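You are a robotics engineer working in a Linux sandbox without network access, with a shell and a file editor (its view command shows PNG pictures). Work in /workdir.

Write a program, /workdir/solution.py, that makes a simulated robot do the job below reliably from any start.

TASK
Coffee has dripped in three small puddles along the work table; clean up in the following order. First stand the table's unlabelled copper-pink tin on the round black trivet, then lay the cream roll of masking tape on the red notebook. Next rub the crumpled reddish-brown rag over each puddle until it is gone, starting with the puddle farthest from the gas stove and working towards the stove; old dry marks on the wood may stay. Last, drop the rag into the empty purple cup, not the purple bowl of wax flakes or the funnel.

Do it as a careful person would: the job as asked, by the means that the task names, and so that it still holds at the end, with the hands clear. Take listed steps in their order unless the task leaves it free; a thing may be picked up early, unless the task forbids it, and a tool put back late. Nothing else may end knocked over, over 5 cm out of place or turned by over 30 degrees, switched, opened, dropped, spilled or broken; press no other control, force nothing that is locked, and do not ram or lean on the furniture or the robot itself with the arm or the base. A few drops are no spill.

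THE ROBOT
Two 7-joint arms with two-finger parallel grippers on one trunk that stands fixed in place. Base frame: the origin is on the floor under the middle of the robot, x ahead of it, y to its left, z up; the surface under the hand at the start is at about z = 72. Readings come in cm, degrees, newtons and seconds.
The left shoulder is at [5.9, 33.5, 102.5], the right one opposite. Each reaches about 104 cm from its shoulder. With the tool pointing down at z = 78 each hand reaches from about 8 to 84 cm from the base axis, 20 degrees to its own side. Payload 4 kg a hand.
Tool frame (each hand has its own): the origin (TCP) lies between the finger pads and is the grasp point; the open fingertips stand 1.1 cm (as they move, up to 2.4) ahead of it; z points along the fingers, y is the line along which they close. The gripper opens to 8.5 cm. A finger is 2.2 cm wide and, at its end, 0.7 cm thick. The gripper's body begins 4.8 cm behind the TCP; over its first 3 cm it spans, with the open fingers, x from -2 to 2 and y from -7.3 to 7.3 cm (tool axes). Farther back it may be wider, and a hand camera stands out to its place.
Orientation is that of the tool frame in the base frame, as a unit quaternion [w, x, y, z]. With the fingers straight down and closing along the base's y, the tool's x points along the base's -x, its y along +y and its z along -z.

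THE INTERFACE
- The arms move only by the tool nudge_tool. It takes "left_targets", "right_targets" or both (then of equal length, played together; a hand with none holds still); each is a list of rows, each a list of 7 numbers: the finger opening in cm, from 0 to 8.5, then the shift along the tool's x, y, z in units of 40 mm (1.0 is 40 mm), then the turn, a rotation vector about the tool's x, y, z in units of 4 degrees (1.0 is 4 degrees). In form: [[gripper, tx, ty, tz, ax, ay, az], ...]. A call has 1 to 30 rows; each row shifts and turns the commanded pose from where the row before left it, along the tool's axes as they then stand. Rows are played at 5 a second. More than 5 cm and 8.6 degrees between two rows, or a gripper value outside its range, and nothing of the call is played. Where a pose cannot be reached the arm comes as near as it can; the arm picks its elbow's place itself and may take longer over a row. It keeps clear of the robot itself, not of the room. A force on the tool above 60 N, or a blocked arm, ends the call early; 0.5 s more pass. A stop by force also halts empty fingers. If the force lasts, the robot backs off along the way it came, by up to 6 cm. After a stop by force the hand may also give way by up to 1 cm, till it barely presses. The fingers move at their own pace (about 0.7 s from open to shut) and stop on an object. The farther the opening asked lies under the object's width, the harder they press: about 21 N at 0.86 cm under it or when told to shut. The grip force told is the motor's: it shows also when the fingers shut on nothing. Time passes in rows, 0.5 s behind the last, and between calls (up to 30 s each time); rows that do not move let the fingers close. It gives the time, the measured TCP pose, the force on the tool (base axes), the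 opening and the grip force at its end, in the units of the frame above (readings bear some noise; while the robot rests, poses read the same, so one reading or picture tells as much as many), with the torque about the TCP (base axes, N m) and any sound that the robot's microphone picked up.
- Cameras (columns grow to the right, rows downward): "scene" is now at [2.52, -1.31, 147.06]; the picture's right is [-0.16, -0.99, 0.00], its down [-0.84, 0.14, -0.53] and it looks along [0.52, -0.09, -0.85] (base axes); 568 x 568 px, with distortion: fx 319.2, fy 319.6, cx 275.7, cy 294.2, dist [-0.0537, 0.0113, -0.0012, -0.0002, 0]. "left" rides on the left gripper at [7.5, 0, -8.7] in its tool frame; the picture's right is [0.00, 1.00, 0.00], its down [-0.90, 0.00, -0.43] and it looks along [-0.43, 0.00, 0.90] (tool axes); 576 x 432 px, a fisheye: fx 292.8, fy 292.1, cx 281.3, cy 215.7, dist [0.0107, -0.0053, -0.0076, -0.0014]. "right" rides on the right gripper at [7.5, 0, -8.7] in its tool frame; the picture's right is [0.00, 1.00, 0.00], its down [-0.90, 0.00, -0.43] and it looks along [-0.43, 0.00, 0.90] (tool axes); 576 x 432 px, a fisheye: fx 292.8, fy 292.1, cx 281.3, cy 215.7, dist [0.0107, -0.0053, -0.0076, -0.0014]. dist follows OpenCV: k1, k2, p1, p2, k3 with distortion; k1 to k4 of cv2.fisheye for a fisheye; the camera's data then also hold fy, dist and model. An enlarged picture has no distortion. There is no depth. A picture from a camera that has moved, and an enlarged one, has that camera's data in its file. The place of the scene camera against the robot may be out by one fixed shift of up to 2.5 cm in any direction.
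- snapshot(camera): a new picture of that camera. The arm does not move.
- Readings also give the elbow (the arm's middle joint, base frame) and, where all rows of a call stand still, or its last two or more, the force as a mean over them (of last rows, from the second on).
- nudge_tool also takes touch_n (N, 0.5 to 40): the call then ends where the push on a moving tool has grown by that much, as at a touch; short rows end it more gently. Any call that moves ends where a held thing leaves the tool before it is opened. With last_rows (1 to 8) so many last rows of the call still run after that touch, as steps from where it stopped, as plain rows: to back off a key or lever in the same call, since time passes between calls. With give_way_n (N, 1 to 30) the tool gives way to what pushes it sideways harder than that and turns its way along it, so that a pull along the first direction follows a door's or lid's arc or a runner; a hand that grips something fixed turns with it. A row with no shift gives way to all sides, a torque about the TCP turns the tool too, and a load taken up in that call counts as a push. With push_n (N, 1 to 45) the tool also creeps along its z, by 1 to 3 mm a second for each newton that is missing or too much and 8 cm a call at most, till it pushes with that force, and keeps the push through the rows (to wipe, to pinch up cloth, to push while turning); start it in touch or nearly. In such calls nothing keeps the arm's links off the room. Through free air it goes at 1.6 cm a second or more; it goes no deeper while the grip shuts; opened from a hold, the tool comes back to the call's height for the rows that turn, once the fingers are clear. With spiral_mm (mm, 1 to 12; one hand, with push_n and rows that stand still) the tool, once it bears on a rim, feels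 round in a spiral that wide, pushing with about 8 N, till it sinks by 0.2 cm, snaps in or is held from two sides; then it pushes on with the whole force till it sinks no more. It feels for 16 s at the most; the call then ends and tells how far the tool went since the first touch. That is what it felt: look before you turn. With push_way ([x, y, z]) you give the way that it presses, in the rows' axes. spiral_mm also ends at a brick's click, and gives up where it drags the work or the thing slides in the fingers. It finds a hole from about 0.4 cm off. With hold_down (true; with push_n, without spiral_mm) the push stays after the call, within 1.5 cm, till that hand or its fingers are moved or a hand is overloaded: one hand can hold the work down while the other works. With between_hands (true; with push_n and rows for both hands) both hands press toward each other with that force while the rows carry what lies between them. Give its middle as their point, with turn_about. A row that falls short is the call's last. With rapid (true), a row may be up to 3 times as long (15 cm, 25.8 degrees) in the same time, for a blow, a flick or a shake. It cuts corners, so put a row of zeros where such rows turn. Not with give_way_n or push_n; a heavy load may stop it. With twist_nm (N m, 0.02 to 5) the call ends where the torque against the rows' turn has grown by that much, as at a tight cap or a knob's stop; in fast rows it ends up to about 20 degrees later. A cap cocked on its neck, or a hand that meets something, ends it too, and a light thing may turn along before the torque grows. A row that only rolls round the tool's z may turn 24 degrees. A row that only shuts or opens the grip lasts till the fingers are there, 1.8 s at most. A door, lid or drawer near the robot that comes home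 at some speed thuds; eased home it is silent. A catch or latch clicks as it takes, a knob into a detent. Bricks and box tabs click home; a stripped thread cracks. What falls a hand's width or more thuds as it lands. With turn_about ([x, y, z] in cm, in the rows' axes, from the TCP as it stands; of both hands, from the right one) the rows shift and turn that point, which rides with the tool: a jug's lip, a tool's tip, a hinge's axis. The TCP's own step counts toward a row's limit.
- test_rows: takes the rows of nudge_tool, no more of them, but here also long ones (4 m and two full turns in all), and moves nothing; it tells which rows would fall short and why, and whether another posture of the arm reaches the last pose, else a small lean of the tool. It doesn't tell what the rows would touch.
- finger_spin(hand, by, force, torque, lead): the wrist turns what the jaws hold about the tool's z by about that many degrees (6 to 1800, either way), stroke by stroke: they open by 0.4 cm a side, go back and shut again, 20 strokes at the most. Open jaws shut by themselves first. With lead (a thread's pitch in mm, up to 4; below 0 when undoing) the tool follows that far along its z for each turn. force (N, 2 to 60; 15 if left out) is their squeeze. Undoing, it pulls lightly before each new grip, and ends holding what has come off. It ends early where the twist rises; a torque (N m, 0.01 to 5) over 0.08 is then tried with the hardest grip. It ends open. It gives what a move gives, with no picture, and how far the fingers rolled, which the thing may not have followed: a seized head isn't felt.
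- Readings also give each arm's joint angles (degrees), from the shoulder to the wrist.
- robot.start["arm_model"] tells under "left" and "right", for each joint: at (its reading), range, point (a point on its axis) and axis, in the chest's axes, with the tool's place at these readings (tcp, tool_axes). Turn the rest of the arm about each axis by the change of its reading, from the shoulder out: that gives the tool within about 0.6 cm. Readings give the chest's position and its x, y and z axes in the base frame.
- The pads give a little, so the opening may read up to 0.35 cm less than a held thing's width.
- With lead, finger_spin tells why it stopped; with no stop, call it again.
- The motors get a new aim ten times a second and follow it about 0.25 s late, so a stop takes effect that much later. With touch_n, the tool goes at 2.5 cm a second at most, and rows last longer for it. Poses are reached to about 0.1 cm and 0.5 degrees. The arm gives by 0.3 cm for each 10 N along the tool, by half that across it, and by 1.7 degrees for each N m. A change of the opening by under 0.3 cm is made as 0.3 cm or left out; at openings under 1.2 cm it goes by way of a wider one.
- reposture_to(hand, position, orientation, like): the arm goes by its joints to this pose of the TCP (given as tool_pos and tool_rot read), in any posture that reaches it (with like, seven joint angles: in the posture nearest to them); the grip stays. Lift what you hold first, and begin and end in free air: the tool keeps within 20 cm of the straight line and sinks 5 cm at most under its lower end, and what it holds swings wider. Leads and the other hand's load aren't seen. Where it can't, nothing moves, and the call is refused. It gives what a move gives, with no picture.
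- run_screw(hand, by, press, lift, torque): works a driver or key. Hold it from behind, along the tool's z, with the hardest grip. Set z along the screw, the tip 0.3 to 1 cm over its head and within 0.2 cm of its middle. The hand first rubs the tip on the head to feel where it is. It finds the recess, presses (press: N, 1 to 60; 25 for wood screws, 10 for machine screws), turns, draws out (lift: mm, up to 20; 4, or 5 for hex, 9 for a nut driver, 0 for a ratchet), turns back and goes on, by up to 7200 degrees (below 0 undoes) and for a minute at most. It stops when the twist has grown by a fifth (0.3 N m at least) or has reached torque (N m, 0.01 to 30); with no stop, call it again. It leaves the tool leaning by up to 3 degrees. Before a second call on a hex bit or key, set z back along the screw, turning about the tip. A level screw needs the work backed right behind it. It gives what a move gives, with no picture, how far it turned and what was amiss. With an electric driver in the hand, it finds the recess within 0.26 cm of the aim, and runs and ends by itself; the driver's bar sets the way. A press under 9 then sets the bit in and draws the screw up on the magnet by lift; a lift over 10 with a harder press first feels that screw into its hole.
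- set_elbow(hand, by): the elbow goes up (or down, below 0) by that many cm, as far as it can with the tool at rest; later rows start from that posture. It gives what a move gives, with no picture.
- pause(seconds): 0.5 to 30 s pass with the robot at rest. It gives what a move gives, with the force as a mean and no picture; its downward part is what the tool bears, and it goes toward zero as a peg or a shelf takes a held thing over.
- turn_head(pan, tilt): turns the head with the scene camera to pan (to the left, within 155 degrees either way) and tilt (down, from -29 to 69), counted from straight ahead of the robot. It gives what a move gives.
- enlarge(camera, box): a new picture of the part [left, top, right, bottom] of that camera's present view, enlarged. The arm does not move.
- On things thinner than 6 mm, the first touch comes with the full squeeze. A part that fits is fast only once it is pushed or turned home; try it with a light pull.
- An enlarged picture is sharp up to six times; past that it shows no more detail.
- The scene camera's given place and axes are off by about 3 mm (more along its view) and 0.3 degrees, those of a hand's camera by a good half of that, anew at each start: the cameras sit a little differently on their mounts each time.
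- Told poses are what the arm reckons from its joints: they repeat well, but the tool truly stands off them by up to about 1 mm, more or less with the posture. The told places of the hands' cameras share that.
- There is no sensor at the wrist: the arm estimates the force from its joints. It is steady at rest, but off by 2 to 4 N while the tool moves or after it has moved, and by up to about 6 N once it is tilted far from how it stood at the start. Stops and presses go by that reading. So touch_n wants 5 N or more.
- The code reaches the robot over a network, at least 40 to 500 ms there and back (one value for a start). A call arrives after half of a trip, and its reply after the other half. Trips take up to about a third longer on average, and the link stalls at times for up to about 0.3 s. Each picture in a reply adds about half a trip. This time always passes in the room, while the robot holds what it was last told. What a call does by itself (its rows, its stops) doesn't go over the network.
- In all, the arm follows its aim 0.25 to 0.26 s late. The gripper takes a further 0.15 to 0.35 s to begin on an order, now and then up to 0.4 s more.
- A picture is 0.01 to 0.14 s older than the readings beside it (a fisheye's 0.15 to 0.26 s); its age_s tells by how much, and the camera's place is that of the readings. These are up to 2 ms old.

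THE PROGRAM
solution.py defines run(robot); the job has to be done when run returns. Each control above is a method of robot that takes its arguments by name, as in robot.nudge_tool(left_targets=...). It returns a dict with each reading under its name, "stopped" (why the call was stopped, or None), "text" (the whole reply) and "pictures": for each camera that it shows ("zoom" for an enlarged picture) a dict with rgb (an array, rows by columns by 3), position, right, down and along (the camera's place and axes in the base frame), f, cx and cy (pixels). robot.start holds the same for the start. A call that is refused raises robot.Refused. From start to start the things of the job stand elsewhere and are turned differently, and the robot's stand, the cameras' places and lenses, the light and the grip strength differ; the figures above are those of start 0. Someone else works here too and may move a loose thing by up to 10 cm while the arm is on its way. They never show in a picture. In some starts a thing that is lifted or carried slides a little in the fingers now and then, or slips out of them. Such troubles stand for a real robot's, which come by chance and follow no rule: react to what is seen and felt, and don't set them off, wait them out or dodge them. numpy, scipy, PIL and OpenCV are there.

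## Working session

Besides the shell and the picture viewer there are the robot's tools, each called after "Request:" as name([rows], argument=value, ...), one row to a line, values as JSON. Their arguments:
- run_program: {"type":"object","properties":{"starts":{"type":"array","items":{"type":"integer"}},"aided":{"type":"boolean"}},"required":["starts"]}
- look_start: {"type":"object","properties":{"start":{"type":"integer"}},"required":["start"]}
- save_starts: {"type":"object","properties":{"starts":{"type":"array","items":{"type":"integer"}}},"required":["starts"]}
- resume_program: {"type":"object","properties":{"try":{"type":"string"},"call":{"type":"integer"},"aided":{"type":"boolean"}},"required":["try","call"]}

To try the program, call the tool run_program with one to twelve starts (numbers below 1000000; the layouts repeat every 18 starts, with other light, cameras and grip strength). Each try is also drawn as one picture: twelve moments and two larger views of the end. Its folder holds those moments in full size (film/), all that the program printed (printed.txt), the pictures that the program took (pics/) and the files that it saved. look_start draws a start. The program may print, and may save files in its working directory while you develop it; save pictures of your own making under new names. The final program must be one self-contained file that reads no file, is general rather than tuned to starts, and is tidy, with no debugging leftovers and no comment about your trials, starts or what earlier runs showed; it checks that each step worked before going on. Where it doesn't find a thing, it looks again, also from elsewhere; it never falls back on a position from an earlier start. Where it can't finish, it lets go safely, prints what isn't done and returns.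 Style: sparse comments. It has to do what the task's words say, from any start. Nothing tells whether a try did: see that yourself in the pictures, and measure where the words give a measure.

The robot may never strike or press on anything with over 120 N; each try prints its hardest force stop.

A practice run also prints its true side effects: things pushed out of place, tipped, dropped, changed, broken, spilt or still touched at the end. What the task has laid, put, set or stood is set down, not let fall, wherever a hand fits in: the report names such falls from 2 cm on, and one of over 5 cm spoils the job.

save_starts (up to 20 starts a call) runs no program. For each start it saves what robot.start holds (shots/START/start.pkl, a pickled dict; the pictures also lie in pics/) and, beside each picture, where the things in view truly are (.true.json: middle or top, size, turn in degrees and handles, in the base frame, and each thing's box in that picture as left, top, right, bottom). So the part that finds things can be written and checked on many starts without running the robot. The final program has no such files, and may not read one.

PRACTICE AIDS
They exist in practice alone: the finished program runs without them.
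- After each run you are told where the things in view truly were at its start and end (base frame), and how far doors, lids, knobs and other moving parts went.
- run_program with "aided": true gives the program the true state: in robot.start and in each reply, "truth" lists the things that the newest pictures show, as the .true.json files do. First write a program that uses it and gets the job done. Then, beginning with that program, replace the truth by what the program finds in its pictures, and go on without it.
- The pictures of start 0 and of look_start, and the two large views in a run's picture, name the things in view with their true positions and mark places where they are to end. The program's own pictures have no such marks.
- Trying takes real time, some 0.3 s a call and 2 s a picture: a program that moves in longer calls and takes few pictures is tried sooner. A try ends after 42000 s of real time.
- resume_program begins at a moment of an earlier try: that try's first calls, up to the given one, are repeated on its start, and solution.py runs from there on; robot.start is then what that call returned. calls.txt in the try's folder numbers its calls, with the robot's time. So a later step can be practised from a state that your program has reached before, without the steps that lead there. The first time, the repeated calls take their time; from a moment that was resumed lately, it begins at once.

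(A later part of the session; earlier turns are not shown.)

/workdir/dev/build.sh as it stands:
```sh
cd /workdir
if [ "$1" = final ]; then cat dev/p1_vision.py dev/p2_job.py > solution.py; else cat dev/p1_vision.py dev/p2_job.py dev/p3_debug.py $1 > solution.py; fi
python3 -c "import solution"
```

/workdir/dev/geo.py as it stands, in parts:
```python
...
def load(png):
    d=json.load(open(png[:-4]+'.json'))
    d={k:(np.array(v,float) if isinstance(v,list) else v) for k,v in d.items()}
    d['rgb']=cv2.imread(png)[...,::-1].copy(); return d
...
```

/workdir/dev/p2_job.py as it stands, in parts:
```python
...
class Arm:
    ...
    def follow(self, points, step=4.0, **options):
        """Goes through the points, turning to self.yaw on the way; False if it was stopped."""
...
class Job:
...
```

```bash
cd /workdir; cat runs/011_start19/printed.txt | cut -c1-140 | head -12; cat runs/011_start19/detail.txt | cut -c1-125 | sed -n 62,150p
```

```text
Done: tin on the trivet
#35 t=54.8 l [63.18, 3.85, 83.92] F[-0.1, -0.2, -0.5] w=8.52 g=0.1   ['left hand out of reach, approached as far as the arm can: row 1 (row 
#36 t=55.7 l [63.13, 3.49, 83.96] F[-0.9, 1.3, -0.6] w=8.52 g=0.1   ['left hand out of reach, approached as far as the arm can: row 1 (row 1
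Done: tape on the notebook
#38 t=57.2 l [63.1, 3.43, 86.12] F[1.1, -0.3, -0.7] w=8.52 g=0.2   ['left hand out of reach, approached as far as the arm can: row 2 (row 2:
#54 t=86.2 l [40.67, -6.63, 74.46] F[-1.8, 2.6, 5.5] w=0.2 g=4.8 {'push_n': 6}  ['left hand out of reach, approached as far as the arm can: 
#55 t=87.7 l [40.68, -6.67, 79.38] F[-0.6, 2.0, -2.3] w=0.2 g=4.7   ['left hand out of reach, approached as far as the arm can: row 3 (row 3
#57 t=90.0 l [40.54, -6.67, 84.91] F[0.7, 1.1, -0.6] w=0.2 g=4.7   ['left hand out of reach, approached as far as the arm can: row 1 (row 1:
#59 t=92.4 l [43.36, -5.79, 86.06] F[0.8, 0.2, 0.1] w=0.2 g=4.5   ['left hand out of reach, approached as far as the arm can: row 2 (row 2: 
#61 t=93.8 l [43.22, -6.07, 85.03] F[0.3, 2.0, -1.1] w=0.2 g=4.7   ['left hand out of reach, approached as far as the arm can: row 2 (row 2:
#62 t=95.1 l [43.0, -6.55, 80.72] F[0.4, 1.7, -2.2] w=0.2 g=4.7   ['left hand out of reach, approached as far as the arm can: row 3 (row 3: 
#63 t=96.0 l [42.91, -6.62, 79.53] F[0.9, 0.4, -0.9] w=0.2 g=5.3   ['left hand out of reach, approached as far as the arm can: row 1 (row 1:
   #37 see tape [63.   1.2] score 0.85 true [63.3, 1.1, 73.6] err 0.27
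   #37 see cup [30.6 19.2] score 0.00 true [48.7, 37.0, 74.8] err 25.34
   #37 see notebook [63.8  1. ] score 0.77 true [63.9, 1.0, 72.3] err 0.15
#38 t=57.2 l [63.1, 3.43, 86.12] F[1.1, -0.3, -0.7] w=8.52 g=0.2   ['left hand out of reach, approached as far as the arm can
#39 t=59.3 l [43.89, 8.02, 99.96] F[1.4, 0.8, -1.0] w=8.52 g=0.1   
   #40 see rag [49.6 14.9] score 1.00 true [50.0, 15.1, 72.8] err 0.42
   #40 see cup [48.3 37. ] score 0.93 true [48.7, 37.0, 74.8] err 0.40
   #40 find_puddles [([34.7, 9.4], 1.0, 2.35), ([34.5, 30.5], 1.0, 2.92), ([41.5, -4.8], 1.0, 2.59)]
#41 t=61.3 l [49.58, 14.91, 88.93] F[-0.5, 1.1, -0.6] w=8.52 g=0.1   
#42 t=62.4 l [49.67, 14.9, 84.0] F[2.1, -1.2, -0.5] w=8.52 g=0.1   
   #43 see rag [49.9 14.9] score 1.00 true [50.0, 15.1, 72.8] err 0.20
   #43 see cup [48.5 37. ] score 0.93 true [48.7, 37.0, 74.8] err 0.20
#44 t=64.2 l [49.92, 14.85, 82.04] F[0.5, -0.5, -1.2] w=5.04 g=0.0   
#45 t=65.5 l [49.86, 14.96, 76.97] F[0.7, 2.3, 0.1] w=5.04 g=0.2   
#46 t=68.0 l [49.98, 14.99, 74.17] F[1.9, 2.3, 2.7] w=5.04 g=0.0 {'touch_n': 6} touch 
#47 t=69.0 l [49.88, 14.86, 74.9] F[0.9, 2.3, 0.0] w=5.04 g=0.0   
#48 t=74.8 l [49.93, 14.89, 74.89] F[-0.6, 2.7, -1.0] w=0.2 g=4.6   
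#49 t=76.7 l [49.84, 14.9, 84.97] F[1.0, 1.3, -0.8] w=0.2 g=4.5   
   #50 hide_held_rag 15740
#51 t=79.6 l [41.52, -4.76, 84.88] F[0.7, 0.3, -0.5] w=0.2 g=4.4   
#52 t=81.2 l [41.48, -4.8, 76.49] F[-0.2, 2.3, 0.3] w=0.2 g=4.6   
#53 t=83.4 l [41.47, -4.78, 74.51] F[0.3, 1.1, -0.2] w=0.2 g=4.4 {'touch_n': 6} touch 
#54 t=86.2 l [40.67, -6.63, 74.46] F[-1.8, 2.6, 5.5] w=0.2 g=4.8 {'push_n': 6}  ['left hand out of reach, approached as far a
#55 t=87.7 l [40.68, -6.67, 79.38] F[-0.6, 2.0, -2.3] w=0.2 g=4.7   ['left hand out of reach, approached as far as the arm ca
#56 t=89.2 l [40.55, -6.68, 84.95] F[0.8, 1.1, -0.8] w=0.2 g=4.3   
#57 t=90.0 l [40.54, -6.67, 84.91] F[0.7, 1.1, -0.6] w=0.2 g=4.7   ['left hand out of reach, approached as far as the arm can
#58 t=91.1 l [40.28, -6.66, 85.86] F[-1.0, 0.4, -3.0] w=0.2 g=4.5   
#59 t=92.4 l [43.36, -5.79, 86.06] F[0.8, 0.2, 0.1] w=0.2 g=4.5   ['left hand out of reach, approached as far as the arm can:
   #60 hide_held_rag 11022
   #60 see cup [63.5 28.3] score 0.11 true [48.7, 37.0, 74.8] err 17.20
   #60 find_drops [([43.2, -6.8], 1.0, 0.09), ([44.5, -5.7], 1.0, 0.07)]
#61 t=93.8 l [43.22, -6.07, 85.03] F[0.3, 2.0, -1.1] w=0.2 g=4.7   ['left hand out of reach, approached as far as the arm can
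#62 t=95.1 l [43.0, -6.55, 80.72] F[0.4, 1.7, -2.2] w=0.2 g=4.7   ['left hand out of reach, approached as far as the arm can:
#63 t=96.0 l [42.91, -6.62, 79.53] F[0.9, 0.4, -0.9] w=0.2 g=5.3   ['left hand out of reach, approached as far as the arm can
#64 t=98.3 l [42.91, -6.83, 76.77] F[1.3, 1.9, -0.1] w=0.2 g=4.8 {'touch_n': 6}  ['left hand out of reach, approached as far 
#65 t=99.4 l [42.62, -6.92, 78.77] F[0.6, 1.5, -2.2] w=0.2 g=4.4   ['left hand out of reach, approached as far as the arm can
#66 t=100.3 l [42.59, -6.88, 80.05] F[0.0, 0.8, -0.5] w=0.2 g=4.7   ['left hand out of reach, approached as far as the arm ca
#67 t=101.4 l [42.53, -6.83, 81.94] F[0.2, 2.2, -0.1] w=0.2 g=4.5   ['left hand out of reach, approached as far as the arm ca
#68 t=102.4 l [42.39, -6.9, 82.92] F[0.3, 0.8, -1.2] w=0.2 g=4.3   ['left hand out of reach, approached as far as the arm can
#69 t=104.3 l [47.95, -4.79, 85.93] F[0.8, 1.4, -1.2] w=0.2 g=4.7   
   #70 hide_held_rag 10387
   #70 see cup [63.6 27.6] score 0.01 true [48.7, 37.0, 74.8] err 17.68
   #70 find_drops [([43.3, -6.8], 1.0, 0.07)]
#71 t=105.5 l [46.25, -5.37, 85.3] F[0.0, 2.1, -0.3] w=0.2 g=5.0   ['left hand out of reach, approached as far as the arm can
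#72 t=106.8 l [44.23, -6.26, 79.69] F[-0.9, 1.1, -0.3] w=0.2 g=4.7   ['left hand out of reach, approached as far as the arm c
#73 t=107.9 l [43.32, -6.7, 76.75] F[-0.6, 2.2, -0.6] w=0.2 g=4.9   ['left hand out of reach, approached as far as the arm ca
#74 t=109.2 l [43.2, -6.74, 75.84] F[0.4, 0.3, -0.5] w=0.2 g=4.1 {'touch_n': 6}  ['left hand out of reach, approached as far 
#75 t=110.2 l [43.25, -6.63, 75.74] F[-0.7, 0.1, -0.8] w=0.2 g=4.8 {'push_n': 6}  ['left hand out of reach, approached as far
#76 t=111.1 l [43.12, -6.77, 76.87] F[0.8, 1.9, -0.3] w=0.2 g=4.8   ['left hand out of reach, approached as far as the arm ca
#77 t=112.9 l [43.1, -6.62, 81.96] F[0.1, 1.5, -0.4] w=0.2 g=4.5   ['left hand out of reach, approached as far as the arm can
#78 t=113.8 l [42.94, -6.62, 83.23] F[0.9, 0.9, -0.5] w=0.2 g=4.6   ['left hand out of reach, approached as far as the arm ca
#79 t=115.1 l [42.98, -6.38, 84.57] F[-1.1, 1.7, 0.2] w=0.2 g=4.8   ['left hand out of reach, approached as far as the arm ca
#80 t=116.3 l [47.92, -4.88, 85.96] F[2.3, 0.9, -0.9] w=0.2 g=4.0   
   #81 hide_held_rag 10524
   #81 see cup [64.1 27.1] score 0.04 true [48.7, 37.0, 74.8] err 18.31
   #81 find_drops [([43.2, -6.8], 1.0, 0.05)]
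#82 t=118.1 l [41.54, -4.73, 85.03] F[0.0, 0.8, -0.7] w=0.2 g=5.4   
#83 t=119.8 l [41.5, -4.81, 75.81] F[-0.3, 0.7, -0.1] w=0.2 g=4.2   
#84 t=121.7 l [41.51, -4.79, 75.84] F[0.0, 1.0, -0.2] w=4.99 g=0.1   
#85 t=123.2 l [41.53, -4.81, 84.07] F[0.5, -0.6, 0.0] w=4.99 g=0.1   
#86 t=124.6 l [41.43, -4.81, 83.93] F[1.4, 1.3, 0.6] w=8.47 g=0.0   
   #87 see rag [41.9 -4.6] score 1.00 true [41.5, -4.6, 73.0] err 0.39
   #87 see cup [30.7 19.2] score 0.00 true [48.7, 37.0, 74.8] err 25.27
#88 t=126.3 l [41.9, -4.63, 81.99] F[1.4, 0.7, -0.3] w=4.99 g=0.0   
#89 t=127.7 l [41.9, -4.61, 77.01] F[1.0, 1.2, 0.5] w=4.99 g=0.0   
#90 t=130.4 l [41.94, -4.69, 74.17] F[1.4, -0.2, -0.9] w=4.99 g=0.1 {'touch_n': 6} touch 
#91 t=131.3 l [41.81, -4.58, 74.77] F[0.2, -0.5, 0.3] w=4.99 g=0.1   
#92 t=134.2 l [41.87, -4.54, 74.8] F[1.0, 1.4, -1.1] w=0.2 g=42.9   
#93 t=136.1 l [41.86, -4.64, 85.04] F[-0.4, 1.0, -0.9] w=0.2 g=43.3   
   #94 hide_held_rag 10969
#95 t=137.7 l [42.95, -6.26, 85.02] F[0.7, 0.6, -1.7] w=0.2 g=42.5   ['left hand out of reach, approached as far as the arm c
#96 t=138.8 l [42.79, -6.49, 82.75] F[1.8, 1.4, 1.0] w=0.2 g=42.8   ['left hand out of reach, approached as far as the arm ca
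#97 t=139.9 l [42.76, -6.57, 80.59] F[0.4, -0.2, 0.0] w=0.2 g=42.6   ['left hand out of reach, approached as far as the arm c
#98 t=142.4 l [42.68, -6.84, 77.41] F[0.8, 2.2, 0.1] w=0.2 g=42.4 {'touch_n': 6}  ['left hand out of reach, approached as far
#99 t=143.7 l [42.67, -6.61, 82.17] F[0.3, 2.0, -0.5] w=0.2 g=42.6   ['left hand out of reach, approached as far as the arm c
#100 t=144.7 l [42.4, -6.77, 82.83] F[-0.4, 0.1, 0.4] w=0.2 g=43.1   ['left hand out of reach, approached as far as the arm c
#101 t=145.9 l [42.36, -6.52, 84.32] F[-0.1, 2.5, -1.4] w=0.2 g=43.0   ['left hand out of reach, approached as far as the arm
#102 t=146.8 l [42.29, -6.6, 84.87] F[1.3, 1.4, -0.9] w=0.2 g=42.2   ['left hand out of reach, approached as far as the arm c
#103 t=148.5 l [47.82, -4.9, 85.95] F[0.5, 3.2, -0.7] w=0.2 g=42.6   
   #104 hide_held_rag 10650
   #104 see cup [63.5 28.6] score 0.06 true [48.7, 37.0, 74.8] err 17.06
   #104 find_drops []
#105 t=151.1 l [34.66, 9.3, 85.03] F[0.4, 1.1, 0.6] w=0.2 g=42.5   
#106 t=152.6 l [34.82, 9.43, 76.41] F[1.5, 1.9, -0.3] w=0.2 g=42.9   
#107 t=154.8 l [34.76, 9.3, 74.54] F[-0.9, 3.0, 1.6] w=0.2 g=42.7 {'touch_n': 6} touch 
#108 t=160.7 l [35.27, 9.16, 74.48] F[2.3, -2.1, 6.3] w=0.2 g=43.4 {'push_n': 6}  
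#109 t=162.6 l [35.22, 9.27, 84.7] F[-0.2, 1.5, -0.4] w=0.2 g=43.0   
#110 t=163.5 l [35.21, 9.3, 86.04] F[-0.5, 0.9, -0.5] w=0.2 g=42.8   
#111 t=165.0 l [41.24, 9.39, 85.96] F[-0.7, -0.7, -0.9] w=0.2 g=43.0   
```

View /workdir/runs/011_start25/film.png

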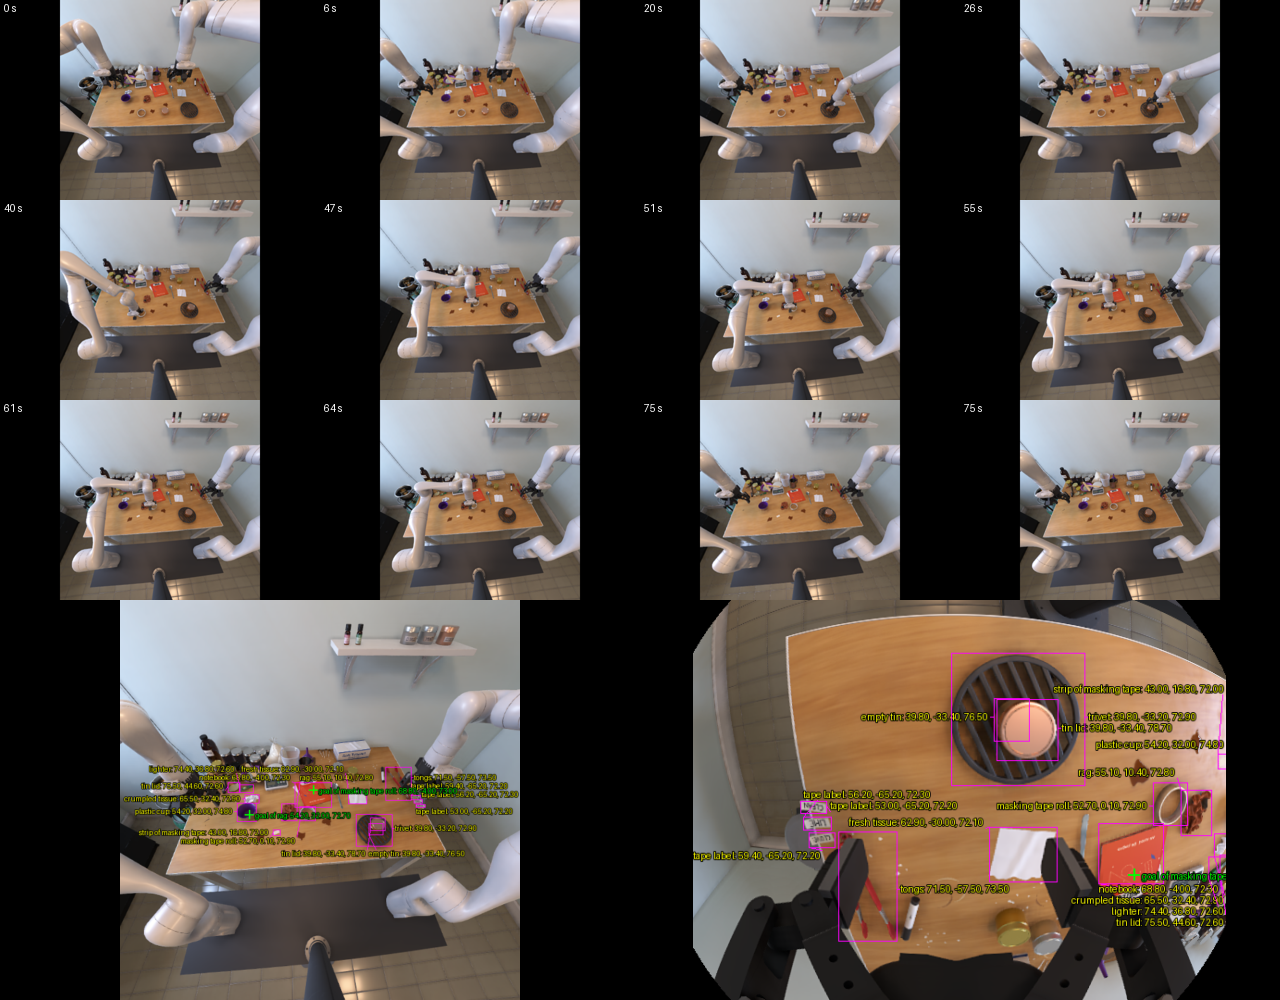

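```bash
cd /workdir; python3 - <<'E'
import pickle,numpy as np
np.set_printoptions(precision=2,suppress=True,linewidth=150)
s=pickle.load(open('shots/25/start.pkl','rb'))
for side in ('left','right'):
    m=s['arm_model'][side]
    for k,v in m.items(): print(side,k,np.array(v).tolist())
for i in list(range(0,36)):
    s=pickle.load(open(f'shots/{i}/start.pkl','rb'))
    print(i,s['left_tool_pos'],s['left_joint angles'],s['left_elbow'],'|',s['right_joint angles'])
E
grep -h "out of reach" runs/011_start19/detail.txt | sed 's/.*row [0-9]* (//' | cut -c1-60 | sed 's/; short.*//' | sort | uniq -c; grep -c "out of reach" runs/01*/detail.txt
```

```text
left at [133.34, -46.01, 80.05, 92.77, 45.35, 95.19, 127.71]
left range [[-175.0, 175.0], [-126.0, 126.0], [-175.0, 175.0], [2.0, 145.0], [-175.0, 175.0], [-117.0, 117.0], [-175.0, 175.0]]
left point [[6.0, 33.0, -12.84], [6.39, 32.63, 0.0], [17.24, 43.2, 14.61], [27.25, 53.97, 29.67], [39.57, 37.31, 32.02], [46.01, 28.95, 32.98], [46.0, 28.94, 16.23]]
left axis [[0.0, 0.0, -1.0], [0.7272, -0.6864, 0.0], [0.4938, 0.5232, 0.6945], [0.5952, 0.3788, -0.7086], [0.6093, -0.7878, 0.0906], [0.791, 0.6118, -0.0002], [-0.0001, -0.0002, -1.0]]
left slides [False, False, False, False, False, False, False]
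left tcp [46.0, 28.93, 2.03]
left tool_axes [[-1.0, -0.0001, 0.0001], [-0.0001, 1.0, -0.0002], [-0.0001, -0.0002, -1.0]]
right at [4.01, 17.92, -31.89, 79.61, 9.45, 85.1, 144.51]
right range [[-175.0, 175.0], [-126.0, 126.0], [-175.0, 175.0], [2.0, 145.0], [-175.0, 175.0], [-117.0, 117.0], [-175.0, 175.0]]
right point [[6.0, -33.0, -12.84], [6.04, -33.54, 0.0], [12.54, -33.72, 20.02], [18.64, -32.75, 40.14], [35.2, -20.19, 38.46], [43.79, -14.05, 37.56], [43.79, -14.05, 20.81]]
right axis [[0.0, 0.0, 1.0], [-0.0699, 0.9976, 0.0], [-0.3069, -0.0215, -0.9515], [-0.5608, 0.8118, 0.1625], [-0.8117, -0.5778, 0.0853], [-0.58, 0.8146, -0.001], [-0.0006, 0.0008, 1.0]]
right slides [False, False, False, False, False, False, False]
right tcp [43.8, -14.06, 6.61]
right tool_axes [[-1.0, 0.0006, -0.0006], [0.0006, 1.0, -0.0008], [0.0006, -0.0008, -1.0]]
0 [49.27, 22.96, 104.68] [-12.7, 23.4, -38.7, 82.2, 14.6, 79.4, 153.7] [21.79, 37.3, 141.2] | [-5.0, 31.3, -41.2, 78.7, 20.5, 77.6, 143.5]
1 [46.72, 27.76, 101.21] [-20.1, 19.9, -37.3, 93.2, 12.6, 71.1, 160.3] [18.89, 38.4, 142.2] | [34.3, 15.2, -10.1, 80.7, 2.7, 84.3, 135.7]
2 [47.98, 25.51, 102.52] [140.4, -46.0, 86.7, 91.1, 45.7, 91.4, 126.2] [29.71, 51.2, 132.1] | [-14.3, 15.1, -46.4, 87.4, 11.0, 82.1, 147.4]
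3 [52.18, 15.26, 103.35] [0.8, 30.2, -34.7, 73.7, 16.9, 81.0, 145.6] [26.89, 33.31, 139.0] | [-36.1, 19.9, -74.3, 89.6, 19.2, 85.1, 141.1]
4 [42.21, 18.21, 108.1] [-1.7, 13.2, -30.4, 86.9, 6.7, 81.7, 151.0] [15.28, 33.91, 143.51] | [-29.5, 30.2, -68.1, 79.8, 27.9, 88.2, 143.3]
5 [47.38, 26.64, 103.53] [-32.5, 28.0, -63.8, 88.2, 25.4, 79.6, 146.8] [21.8, 44.11, 139.89] | [21.2, 24.4, -18.2, 80.2, 7.6, 76.5, 140.4]
6 [42.15, 18.25, 108.85] [3.9, 12.2, -22.9, 85.9, 4.8, 82.9, 153.1] [14.69, 33.01, 143.71] | [-22.1, 28.4, -55.2, 84.3, 23.4, 79.5, 145.9]
7 [49.9, 21.42, 103.03] [-6.8, 24.3, -32.6, 82.7, 13.1, 76.9, 153.6] [22.8, 35.7, 141.0] | [-15.6, 31.1, -50.7, 85.0, 24.4, 75.3, 142.8]
8 [49.57, 22.16, 106.16] [-11.7, 23.9, -39.5, 79.0, 15.1, 82.4, 152.7] [22.21, 37.0, 141.1] | [-11.6, 31.0, -47.5, 81.8, 23.0, 77.2, 142.9]
9 [49.85, 21.63, 99.38] [-17.8, 30.9, -51.5, 87.3, 24.7, 73.8, 143.4] [25.89, 40.2, 138.8] | [-42.4, 32.0, -81.2, 84.9, 31.6, 89.6, 142.6]
10 [42.82, 16.82, 105.77] [-4.2, 16.6, -37.1, 88.4, 10.1, 78.4, 146.2] [17.59, 34.5, 142.91] | [-41.8, 35.7, -83.2, 88.2, 35.4, 87.4, 138.3]
11 [51.82, 16.23, 100.5] [-0.4, 30.1, -33.7, 79.2, 16.7, 75.6, 146.2] [26.81, 33.79, 139.09] | [-19.0, 31.9, -55.7, 84.7, 26.6, 77.4, 141.5]
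12 [48.27, 24.96, 103.79] [-6.9, 19.4, -24.6, 86.4, 8.2, 76.0, 161.6] [19.51, 35.21, 142.29] | [-16.4, 30.7, -55.0, 78.2, 24.9, 83.6, 142.6]
13 [44.91, 30.62, 105.24] [-47.4, 38.9, -91.4, 90.7, 39.0, 90.3, 135.8] [22.71, 52.88, 135.6] | [8.5, 33.9, -31.1, 68.8, 17.0, 81.7, 142.4]
14 [52.04, 15.54, 100.97] [-2.6, 32.1, -39.9, 77.4, 20.4, 77.7, 142.8] [27.9, 34.7, 138.4] | [-24.9, 30.6, -57.6, 89.9, 26.5, 74.2, 143.5]
15 [49.73, 21.87, 99.53] [-11.9, 27.0, -39.7, 87.7, 17.8, 71.7, 149.7] [24.19, 37.49, 140.08] | [-15.5, 30.6, -48.5, 87.2, 23.5, 72.8, 144.0]
16 [50.74, 19.66, 99.88] [-8.0, 28.7, -38.7, 84.2, 18.3, 73.5, 147.4] [25.62, 36.39, 139.59] | [-32.7, 32.9, -70.7, 87.5, 31.2, 81.7, 140.5]
17 [49.08, 31.32, 102.08] [-40.4, 35.5, -72.9, 87.8, 34.2, 82.0, 145.6] [23.6, 49.29, 137.11] | [-11.4, 31.1, -47.4, 81.6, 22.9, 77.3, 143.0]
18 [48.61, 32.86, 101.15] [-39.1, 29.5, -61.0, 90.1, 26.4, 76.1, 154.8] [21.2, 46.41, 139.39] | [-3.1, 18.1, -40.2, 80.7, 11.6, 85.4, 143.4]
19 [48.56, 39.61, 100.33] [22.0, 22.0, 44.0, 92.8, -15.9, 71.7, -154.9] [21.32, 27.6, 141.29] | [-0.6, 20.1, -38.6, 85.2, 12.7, 79.0, 141.2]
20 [43.49, 14.87, 106.02] [-3.9, 19.6, -41.8, 85.3, 13.1, 80.1, 141.5] [19.7, 34.6, 142.29] | [-10.4, 16.9, -45.5, 84.7, 12.0, 83.3, 144.7]
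21 [48.59, 24.34, 106.48] [-3.6, 18.7, -21.2, 81.8, 6.7, 80.8, 162.3] [19.19, 34.4, 142.38] | [-29.8, 33.2, -68.1, 87.2, 31.0, 80.6, 139.8]
22 [51.19, 18.25, 101.37] [-10.5, 31.7, -47.8, 80.4, 23.4, 78.0, 142.1] [27.22, 37.7, 138.5] | [-8.7, 30.9, -46.9, 76.3, 22.2, 82.1, 143.0]
23 [51.51, 32.42, 103.48] [-35.7, 33.2, -62.5, 81.3, 29.2, 83.0, 153.6] [23.8, 46.91, 138.0] | [9.3, 35.4, -32.2, 68.6, 18.3, 80.8, 140.5]
24 [44.1, 13.01, 105.72] [9.1, 18.9, -26.0, 83.6, 8.3, 79.4, 144.6] [19.31, 31.5, 142.41] | [-6.3, 19.0, -44.1, 83.5, 13.2, 82.8, 142.0]
25 [45.99, 28.92, 104.5] [133.3, -46.0, 80.0, 92.8, 45.4, 95.2, 127.7] [27.3, 54.01, 132.2] | [4.0, 17.9, -31.9, 79.6, 9.4, 85.1, 144.5]
26 [43.61, 14.61, 104.89] [8.3, 17.2, -23.9, 87.0, 7.1, 77.2, 147.2] [18.2, 31.77, 142.69] | [-33.3, 33.2, -73.5, 85.1, 32.0, 85.2, 139.9]
27 [44.67, 10.92, 108.41] [12.1, 20.5, -26.1, 76.5, 8.9, 85.1, 142.4] [20.3, 30.5, 142.01] | [-34.3, 41.9, -66.2, 80.6, 38.1, 81.7, 148.4]
28 [50.7, 19.5, 102.59] [-8.3, 27.8, -40.1, 80.7, 17.9, 77.9, 147.8] [24.89, 36.5, 139.92] | [-31.4, 26.9, -65.4, 80.2, 24.4, 88.1, 147.7]
29 [43.99, 13.5, 106.29] [-1.7, 21.1, -41.8, 83.0, 14.0, 81.2, 139.6] [20.69, 34.11, 141.89] | [-24.5, 28.0, -57.6, 83.7, 23.7, 81.1, 146.3]
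30 [49.75, 21.97, 106.21] [-7.4, 22.8, -32.7, 78.7, 12.3, 82.0, 155.0] [21.8, 35.68, 141.4] | [-17.1, 27.7, -50.9, 79.7, 21.4, 82.3, 146.6]
31 [47.13, 33.73, 102.77] [-38.7, 23.6, -54.3, 90.7, 19.6, 75.8, 161.8] [18.31, 43.9, 141.22] | [-2.6, 32.3, -41.9, 74.3, 21.1, 81.0, 142.1]
32 [49.31, 22.8, 103.47] [-25.4, 33.0, -65.5, 83.4, 30.0, 82.7, 139.8] [25.9, 43.42, 138.09] | [-22.4, 32.7, -60.2, 85.5, 28.7, 78.3, 140.3]
33 [46.47, 28.27, 107.29] [-36.7, 25.1, -66.0, 84.8, 23.1, 84.7, 150.8] [19.32, 44.12, 140.8] | [-22.4, 32.7, -62.4, 82.2, 28.8, 82.2, 140.0]
34 [52.48, 14.2, 101.5] [-0.1, 32.8, -38.9, 74.7, 20.2, 79.3, 142.0] [28.51, 33.7, 138.11] | [-13.0, 29.2, -49.0, 77.9, 21.8, 82.5, 144.8]
35 [48.61, 24.32, 106.96] [-3.5, 18.6, -21.1, 81.1, 6.6, 81.5, 162.5] [19.08, 34.41, 142.39] | [-22.4, 32.9, -62.0, 83.2, 29.1, 81.1, 139.7]
      1 row 10: joint 7 at its end (1 is at the shoulder)
     12 row 1: joint 7 at its end (1 is at the shoulder)
      4 row 2: joint 6, 7 at its end (1 is at the shoulder)
      7 row 2: joint 7 at its end (1 is at the shoulder)
      6 row 3: joint 7 at its end (1 is at the shoulder)
      1 row 8: joint 7 at its end (1 is at the shoulder)
      1 row 9: joint 7 at its end (1 is at the shoulder)
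runs/010_start11/detail.txt:0
runs/010_start13/detail.txt:0
runs/010_start14/detail.txt:0
runs/010_start5/detail.txt:0
runs/011_start18/detail.txt:0
runs/011_start19/detail.txt:32
runs/011_start20/detail.txt:0
runs/011_start21/detail.txt:0
runs/011_start22/detail.txt:0
runs/011_start24/detail.txt:0
runs/011_start25/detail.txt:8
runs/011_start26/detail.txt:0
runs/011_start27/detail.txt:0
runs/011_start30/detail.txt:0
runs/011_start33/detail.txt:0
runs/011_start34/detail.txt:0
```

```bash
cd /workdir; python3 - <<'E'
import pickle,numpy as np
for i in range(36,58):
    s=pickle.load(open(f'shots/{i}/start.pkl','rb'))
    l,r=s['left_joint angles'],s['right_joint angles']
    if l[1]<0 or l[6]<0 or r[1]<0 or r[6]<0 or max(abs(l[0]),abs(r[0]))>50: print(i,s['left_tool_pos'],l,'|',s['right_tool_pos'],r)
P=np.array([pickle.load(open(f'shots/{i}/start.pkl','rb'))['left_tool_pos']+pickle.load(open(f'shots/{i}/start.pkl','rb'))['right_tool_pos'] for i in range(58)])
print(P.min(0),P.max(0))
E
cat > dev/t_post.py <<'E'


def run(robot):
    job = Job(robot)
    HOME = [-12, 23, -39, 82, 15, 79, 150]
    def show(tag, arm):
        r = arm.readings
        print(tag, arm.side[0], np.round(arm.position, 1).tolist(), "yaw", arm.yaw, [int(v) for v in r[arm.side + "_joint angles"]], [int(v) for v in r[arm.side + "_elbow"]], round(r["time"], 1))
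    for arm, y in ((job.left, 30), (job.right, -30)):
        show("start", arm)
        try:
            rep = robot.reposture_to(hand=arm.side, position=[44, y, 102], orientation=[0, 0, 1, 0], like=HOME)
            arm.readings.update(rep)
            print(rep["stopped"], [l for l in rep["text"].split("\n") if not l.startswith(("time", "left_", "right_", "chest", "head", "stopped", "left joints", "right joints"))])
        except robot.Refused as e:
            print("refused", e)
        show("home", arm)
E
bash dev/build.sh dev/t_post.py
```

```text
36 [48.57, 33.39, 103.42] [44.9, 27.2, 70.0, 90.1, -25.8, 80.8, -152.7] | [52.9, -12.17, 99.11] [3.7, 34.8, -35.9, 75.1, 20.0, 76.4, 140.7]
37 [49.06, 35.08, 109.34] [36.2, 21.9, 59.3, 80.0, -18.7, 88.5, -158.4] | [43.91, -13.76, 106.34] [-1.8, 20.6, -41.3, 83.3, 13.6, 81.1, 140.2]
40 [48.17, 25.23, 103.08] [141.3, -47.3, 84.8, 90.1, 47.1, 93.6, 125.0] | [49.76, -21.96, 106.01] [-22.6, 31.7, -63.4, 78.5, 28.1, 86.4, 141.1]
49 [44.33, 31.51, 108.56] [127.0, -42.1, 76.5, 89.8, 41.4, 99.0, 133.0] | [44.31, -12.27, 105.7] [2.9, 21.6, -37.4, 82.3, 13.1, 80.5, 139.5]
53 [48.03, 25.44, 105.35] [141.2, -46.1, 83.3, 87.1, 46.2, 96.8, 126.2] | [41.75, -19.13, 108.31] [-15.3, 14.9, -47.3, 87.4, 11.0, 82.5, 147.7]
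55 [50.8, 36.77, 99.34] [30.8, 28.1, 54.9, 90.6, -23.7, 73.7, -152.3] | [53.65, -8.52, 101.26] [12.4, 35.5, -28.2, 67.1, 16.1, 81.1, 141.4]
[ 42.15  10.92  98.83  37.29 -32.59  98.97] [ 52.48  39.61 109.34  54.62  -4.96 109.25]
```

Request:
run_program(starts=[25,19,2], aided=true)

```text
start 25: the program ran to its end; ended at 10 s after 2 calls; force stops 0; side effects: none; picture: runs/012_start25/film.png
truly, at the start (base frame, cm): empty tin middle [38.0, -8.0, 74.7], turned -90.0 degrees; trivet top [39.8, -33.2, 73.8], turned -154.0 degrees; masking tape roll middle [38.0, 15.0, 72.9], turned -90.0 degrees; notebook middle [68.8, -4.0, 72.3], turned -76.0 degrees; rag middle [55.0, 10.1, 72.8], its own corners [[50.5, 13.7, 72.5], [51.6, 6.7, 72.0], [59.0, 6.6, 72.5], [59.1, 13.4, 72.6]], 62% lying open; plastic cup middle [54.2, 32.0, 74.8], turned -136.0 degrees; tin lid middle [38.0, -8.0, 76.9], turned -90.0 degrees; crumpled tissue middle [65.5, 32.4, 72.9], its own corners [[62.8, 36.0, 72.6], [63.4, 29.7, 72.0], [68.2, 29.4, 72.0], [67.6, 34.9, 72.1]], 61% lying open; trivet middle [39.8, -33.2, 72.9], turned -154.0 degrees; lighter middle [74.4, 36.8, 72.6], turned -60.0 degrees; spoon middle [64.0, -18.5, 72.9], turned 6.0 degrees; fresh tissue middle [62.9, -30.0, 72.1], its own corners [[58.1, -24.5, 72.1], [57.0, -34.4, 72.0], [67.3, -35.5, 72.0], [68.2, -25.6, 72.0]], 100% lying open
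truly, at the end (base frame, cm): empty tin middle [38.0, -8.0, 74.7], turned -90.0 degrees; trivet top [39.8, -33.2, 73.8], turned -154.0 degrees; masking tape roll middle [38.0, 15.0, 72.9], turned -90.0 degrees; notebook middle [68.8, -4.0, 72.3], turned -76.0 degrees; rag middle [55.0, 10.1, 72.8], its own corners [[50.5, 13.7, 72.5], [51.6, 6.7, 72.0], [59.0, 6.6, 72.5], [59.1, 13.4, 72.6]], 62% lying open; plastic cup middle [54.2, 32.0, 74.8], turned -136.0 degrees; trivet middle [39.8, -33.2, 72.9], turned -154.0 degrees; strip of masking tape middle [41.9, 16.3, 72.9], turned 108.0 degrees; tin lid middle [38.0, -8.0, 76.9], turned -90.0 degrees; fresh tissue middle [62.9, -30.0, 72.1], its own corners [[58.1, -24.5, 72.1], [57.0, -34.4, 72.0], [67.3, -35.5, 72.0], [68.2, -25.6, 72.0]], 100% lying open; crumpled tissue middle [65.5, 32.4, 72.9], its own corners [[62.8, 36.0, 72.6], [63.4, 29.7, 72.0], [68.2, 29.4, 72.0], [67.6, 34.9, 72.1]], 61% lying open; spoon middle [64.0, -18.5, 72.9], turned 6.0 degrees; lighter middle [74.4, 36.8, 72.6], turned -60.0 degrees; tin lid middle [79.5, -30.0, 76.9], turned -50.0 degrees; scale power button middle [75.7, 16.7, 74.4], slid to -0.0 (shut 0.0, open 0.1); scale tare button middle [76.0, 15.0, 74.4], slid to -0.0 (shut 0.0, open 0.1)
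truly, parts that move: scale power button slides from 0 (shut) to 1 (open) mm: -0 at the start, -0 to -0 on the way, -0 at the end; scale tare button slides from 0 (shut) to 1 (open) mm: -0 at the start, -0 to -0 on the way, -0 at the end
start l [46.0, 28.9, 104.5] yaw 0.0 [133, -46, 80, 92, 45, 95, 127] [27, 54, 132] 0.0
None []
home l [44.0, 30.0, 102.0] yaw 0.0 [-26, 15, -39, 97, 10, 71, 164] [15, 38, 143] 7.9
start r [43.8, -14.1, 109.1] yaw 0.0 [4, 17, -31, 79, 9, 85, 144] [18, -32, 142] 7.9
None []
home r [43.9, -30.0, 102.0] yaw 0.0 [-26, 15, -39, 97, 10, 71, 164] [15, -38, 143] 10.2

start 19: the program ran to its end; ended at 19 s after 2 calls; force stops 0; side effects: none; picture: runs/012_start19/film.png
truly, at the start (base frame, cm): empty tin middle [33.0, -3.0, 74.7], turned -90.0 degrees; trivet top [32.3, -24.5, 73.8], turned -152.0 degrees; masking tape roll middle [33.0, 20.0, 72.9], turned -90.0 degrees; notebook middle [63.8, 1.0, 72.3], turned -76.0 degrees; rag middle [50.0, 15.1, 72.8], its own corners [[45.5, 18.7, 72.5], [46.6, 11.7, 72.0], [54.0, 11.6, 72.5], [54.1, 18.4, 72.6]], 62% lying open; plastic cup middle [48.7, 37.0, 74.8], turned -64.0 degrees; crumpled tissue middle [60.5, 37.4, 72.9], its own corners [[57.8, 41.0, 72.6], [58.4, 34.7, 72.0], [63.2, 34.4, 72.0], [62.6, 39.9, 72.1]], 61% lying open; tin lid middle [33.0, -3.0, 76.9], turned -90.0 degrees; lighter middle [69.4, 41.8, 72.6], turned -60.0 degrees; strip of masking tape middle [36.9, 21.3, 72.9], turned 108.0 degrees; trivet middle [32.3, -24.5, 72.9], turned -152.0 degrees; tin lid middle [70.5, 49.6, 72.6], turned -90.0 degrees; spoon middle [59.0, -13.5, 72.9], turned 6.0 degrees; fresh tissue middle [57.9, -25.0, 72.1], its own corners [[53.1, -19.5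, 72.1], [52.0, -29.4, 72.0], [62.3, -30.5, 72.0], [63.2, -20.6, 72.0]], 100% lying open; wooden stick middle [78.6, 37.8, 76.5], turned -148.0 degrees; probe thermometer middle [75.1, 58.0, 72.8], turned 22.0 degrees
truly, at the end (base frame, cm): empty tin middle [33.0, -3.0, 74.7], turned -90.0 degrees; trivet top [32.3, -24.5, 73.8], turned -152.0 degrees; masking tape roll middle [33.0, 20.0, 72.9], turned -90.0 degrees; notebook middle [63.8, 1.0, 72.3], turned -76.0 degrees; rag middle [50.0, 15.1, 72.8], its own corners [[45.5, 18.7, 72.5], [46.6, 11.7, 72.0], [54.0, 11.6, 72.5], [54.1, 18.4, 72.6]], 62% lying open; plastic cup middle [48.7, 37.0, 74.8], turned -64.0 degrees; strip of masking tape middle [36.9, 21.3, 72.9], turned 108.0 degrees; trivet middle [32.3, -24.5, 72.9], turned -152.0 degrees; fresh tissue middle [57.9, -25.0, 72.1], its own corners [[53.1, -19.5, 72.1], [52.0, -29.4, 72.0], [62.3, -30.5, 72.0], [63.2, -20.6, 72.0]], 100% lying open; crumpled tissue middle [60.5, 37.4, 72.9], its own corners [[57.8, 41.0, 72.6], [58.4, 34.7, 72.0], [63.2, 34.4, 72.0], [62.6, 39.9, 72.1]], 61% lying open; tin lid middle [33.0, -3.0, 76.9], turned -90.0 degrees; spoon middle [59.0, -13.5, 72.9], turned 6.0 degrees; scale power button middle [70.7, 21.7, 74.4], slid to -0.0 (shut 0.0, open 0.1); tin lid middle [74.5, -25.0, 76.9], turned -50.0 degrees; scale tare button middle [71.0, 20.0, 74.4], slid to -0.0 (shut 0.0, open 0.1); scale light button middle [71.2, 18.3, 74.4], slid to -0.0 (shut 0.0, open 0.1)
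truly, parts that move: scale power button slides from 0 (shut) to 1 (open) mm: -0 at the start, -0 to -0 on the way, -0 at the end; scale tare button slides from 0 (shut) to 1 (open) mm: -0 at the start, -0 to -0 on the way, -0 at the end; scale light button slides from 0 (shut) to 1 (open) mm: -0 at the start, -0 to -0 on the way, -0 at the end
start l [48.6, 39.6, 100.3] yaw 0.0 [22, 22, 44, 92, -15, 71, -154] [21, 27, 141] 0.0
None []
home l [44.0, 30.0, 102.0] yaw 0.0 [-26, 15, -39, 97, 10, 70, 164] [15, 38, 143] 16.8
start r [43.8, -14.0, 105.3] yaw 0.0 [0, 20, -38, 85, 12, 79, 141] [20, -33, 142] 16.8
None []
home r [44.0, -30.0, 102.0] yaw 0.0 [-27, 15, -40, 97, 10, 70, 164] [15, -38, 143] 18.9

start 2: the program ran to its end; ended at 10 s after 2 calls; force stops 0; side effects: none; picture: runs/012_start2/film.png
truly, at the start (base frame, cm): empty tin middle [38.0, -8.0, 74.7], turned -90.0 degrees; trivet top [44.1, -49.3, 73.8], turned 59.0 degrees; masking tape roll middle [38.0, 16.0, 72.9], turned 147.0 degrees; notebook middle [68.8, -4.0, 72.3], turned -75.0 degrees; rag middle [55.0, 10.1, 72.8], its own corners [[50.5, 13.7, 72.5], [51.6, 6.7, 72.0], [59.0, 6.6, 72.5], [59.0, 13.4, 72.6]], 62% lying open; plastic cup middle [53.7, 22.5, 74.8], turned -45.0 degrees; tin lid middle [38.0, -8.0, 76.9], turned -90.0 degrees; strip of masking tape middle [36.9, 12.0, 72.9], turned -15.0 degrees; crumpled tissue middle [65.5, 32.4, 72.9], its own corners [[62.8, 36.0, 72.6], [63.4, 29.7, 72.0], [68.2, 29.4, 72.0], [67.6, 34.9, 72.1]], 61% lying open; scale power button middle [75.7, 16.7, 74.4], slid to -0.0 (shut 0.0, open 0.1); scale tare button middle [76.0, 15.0, 74.4], slid to -0.0 (shut 0.0, open 0.1); lighter middle [74.4, 36.8,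 72.6], turned -60.0 degrees; scale light button middle [76.2, 13.3, 74.4], slid to -0.0 (shut 0.0, open 0.1); fresh tissue middle [62.9, -30.0, 72.1], its own corners [[58.1, -24.5, 72.1], [57.0, -34.4, 72.0], [67.3, -35.5, 72.0], [68.2, -25.5, 72.0]], 100% lying open; spoon middle [64.0, -18.5, 72.9], turned 6.0 degrees; wooden stick middle [83.4, 25.3, 76.5], turned -108.0 degrees
truly, at the end (base frame, cm): empty tin middle [38.0, -8.0, 74.7], turned -90.0 degrees; trivet top [44.1, -49.3, 73.8], turned 59.0 degrees; masking tape roll middle [38.0, 16.0, 72.9], turned 147.0 degrees; notebook middle [68.8, -4.0, 72.3], turned -75.0 degrees; rag middle [55.0, 10.1, 72.8], its own corners [[50.5, 13.7, 72.5], [51.6, 6.7, 72.0], [59.0, 6.6, 72.5], [59.0, 13.4, 72.6]], 62% lying open; plastic cup middle [53.7, 22.5, 74.8], turned -45.0 degrees; tin lid middle [38.0, -8.0, 76.9], turned -90.0 degrees; trivet middle [44.1, -49.3, 72.9], turned 59.0 degrees; strip of masking tape middle [36.9, 12.0, 72.9], turned -15.0 degrees; fresh tissue middle [62.9, -30.0, 72.1], its own corners [[58.1, -24.5, 72.1], [57.0, -34.4, 72.0], [67.3, -35.5, 72.0], [68.2, -25.5, 72.0]], 100% lying open; crumpled tissue middle [65.5, 32.4, 72.9], its own corners [[62.8, 36.0, 72.6], [63.4, 29.7, 72.0], [68.2, 29.4, 72.0], [67.6, 34.9, 72.1]], 61% lying open; spoon middle [64.0, -18.5, 72.9], turned 6.0 degrees; lighter middle [74.4, 36.8, 72.6], turned -60.0 degrees; tin lid middle [79.5, -30.0, 76.9], turned -50.0 degrees; scale power button middle [75.7, 16.7, 74.4], slid to -0.0 (shut 0.0, open 0.1); scale tare button middle [76.0, 15.0, 74.4], slid to -0.0 (shut 0.0, open 0.1)
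truly, parts that move: scale power button slides from 0 (shut) to 1 (open) mm: -0 at the start, -0 to -0 on the way, -0 at the end; scale tare button slides from 0 (shut) to 1 (open) mm: -0 at the start, -0 to -0 on the way, -0 at the end; scale light button slides from 0 (shut) to 1 (open) mm: -0 at the start, -0 to -0 on the way, -0 at the end
start l [48.0, 25.5, 102.5] yaw 0.0 [140, -46, 86, 91, 45, 91, 126] [29, 51, 132] 0.0
None []
home l [44.0, 30.0, 102.0] yaw 0.0 [-27, 15, -40, 97, 10, 70, 164] [15, 38, 143] 8.2
start r [41.9, -18.9, 108.1] yaw 0.0 [-14, 15, -46, 87, 11, 82, 147] [16, -36, 143] 8.2
None []
home r [44.0, -30.0, 102.0] yaw 0.0 [-27, 15, -40, 97, 10, 71, 164] [15, -38, 143] 9.8
```

```bash
cd /workdir; cat > dev/t_post.py <<'E'


def run(robot):
    job = Job(robot)
    HOME = [-30, 30, -65, 88, 27, 80, 146]
    def show(tag, arm):
        r = arm.readings
        odd = [l[60:150] for l in r["text"].split("\n") if "out of reach" in l]
        print(tag, np.round(arm.position).astype(int).tolist(), int(arm.yaw), [int(v) for v in r[arm.side + "_joint angles"]], [int(v) for v in r[arm.side + "_elbow"]], *odd)
    def home(arm, y):
        arm.yaw = 0
        arm.readings.update(robot.reposture_to(hand=arm.side, position=[44, y, 102], orientation=[0, 0, 1, 0], like=HOME))
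        show("home " + arm.side, arm)
    L, R = job.left, job.right
    home(L, 36); home(R, -40)
    for x, y, yaw in [(33, 20, 0), (25, 30, 0), (25, 0, 0), (40, -20, 0), (72, -12, 0), (70, 45, 0), (45, 58, 0), (35, 50, 0), (35, 30, -20), (35, 30, 45), (35, 30, 90), (35, 30, 120), (50, 0, 120), (50, -15, 90), (50, 40, 90), (50, 40, 0), (50, 40, -20), (40, -10, -20), (44, 8, 0)]:
        L.yaw = yaw
        L.follow([[x, y, 88]]); show("L", L)
    home(L, 36)
    for x, y in [(33, -3), (25, 5), (45, 8), (22, -40), (25, -62), (55, -60), (40, -8)]:
        R.follow([[x, y, 86]]); show("R", R)
    home(R, -40)
E
bash dev/build.sh dev/t_post.py
```

```text
(no output)
```

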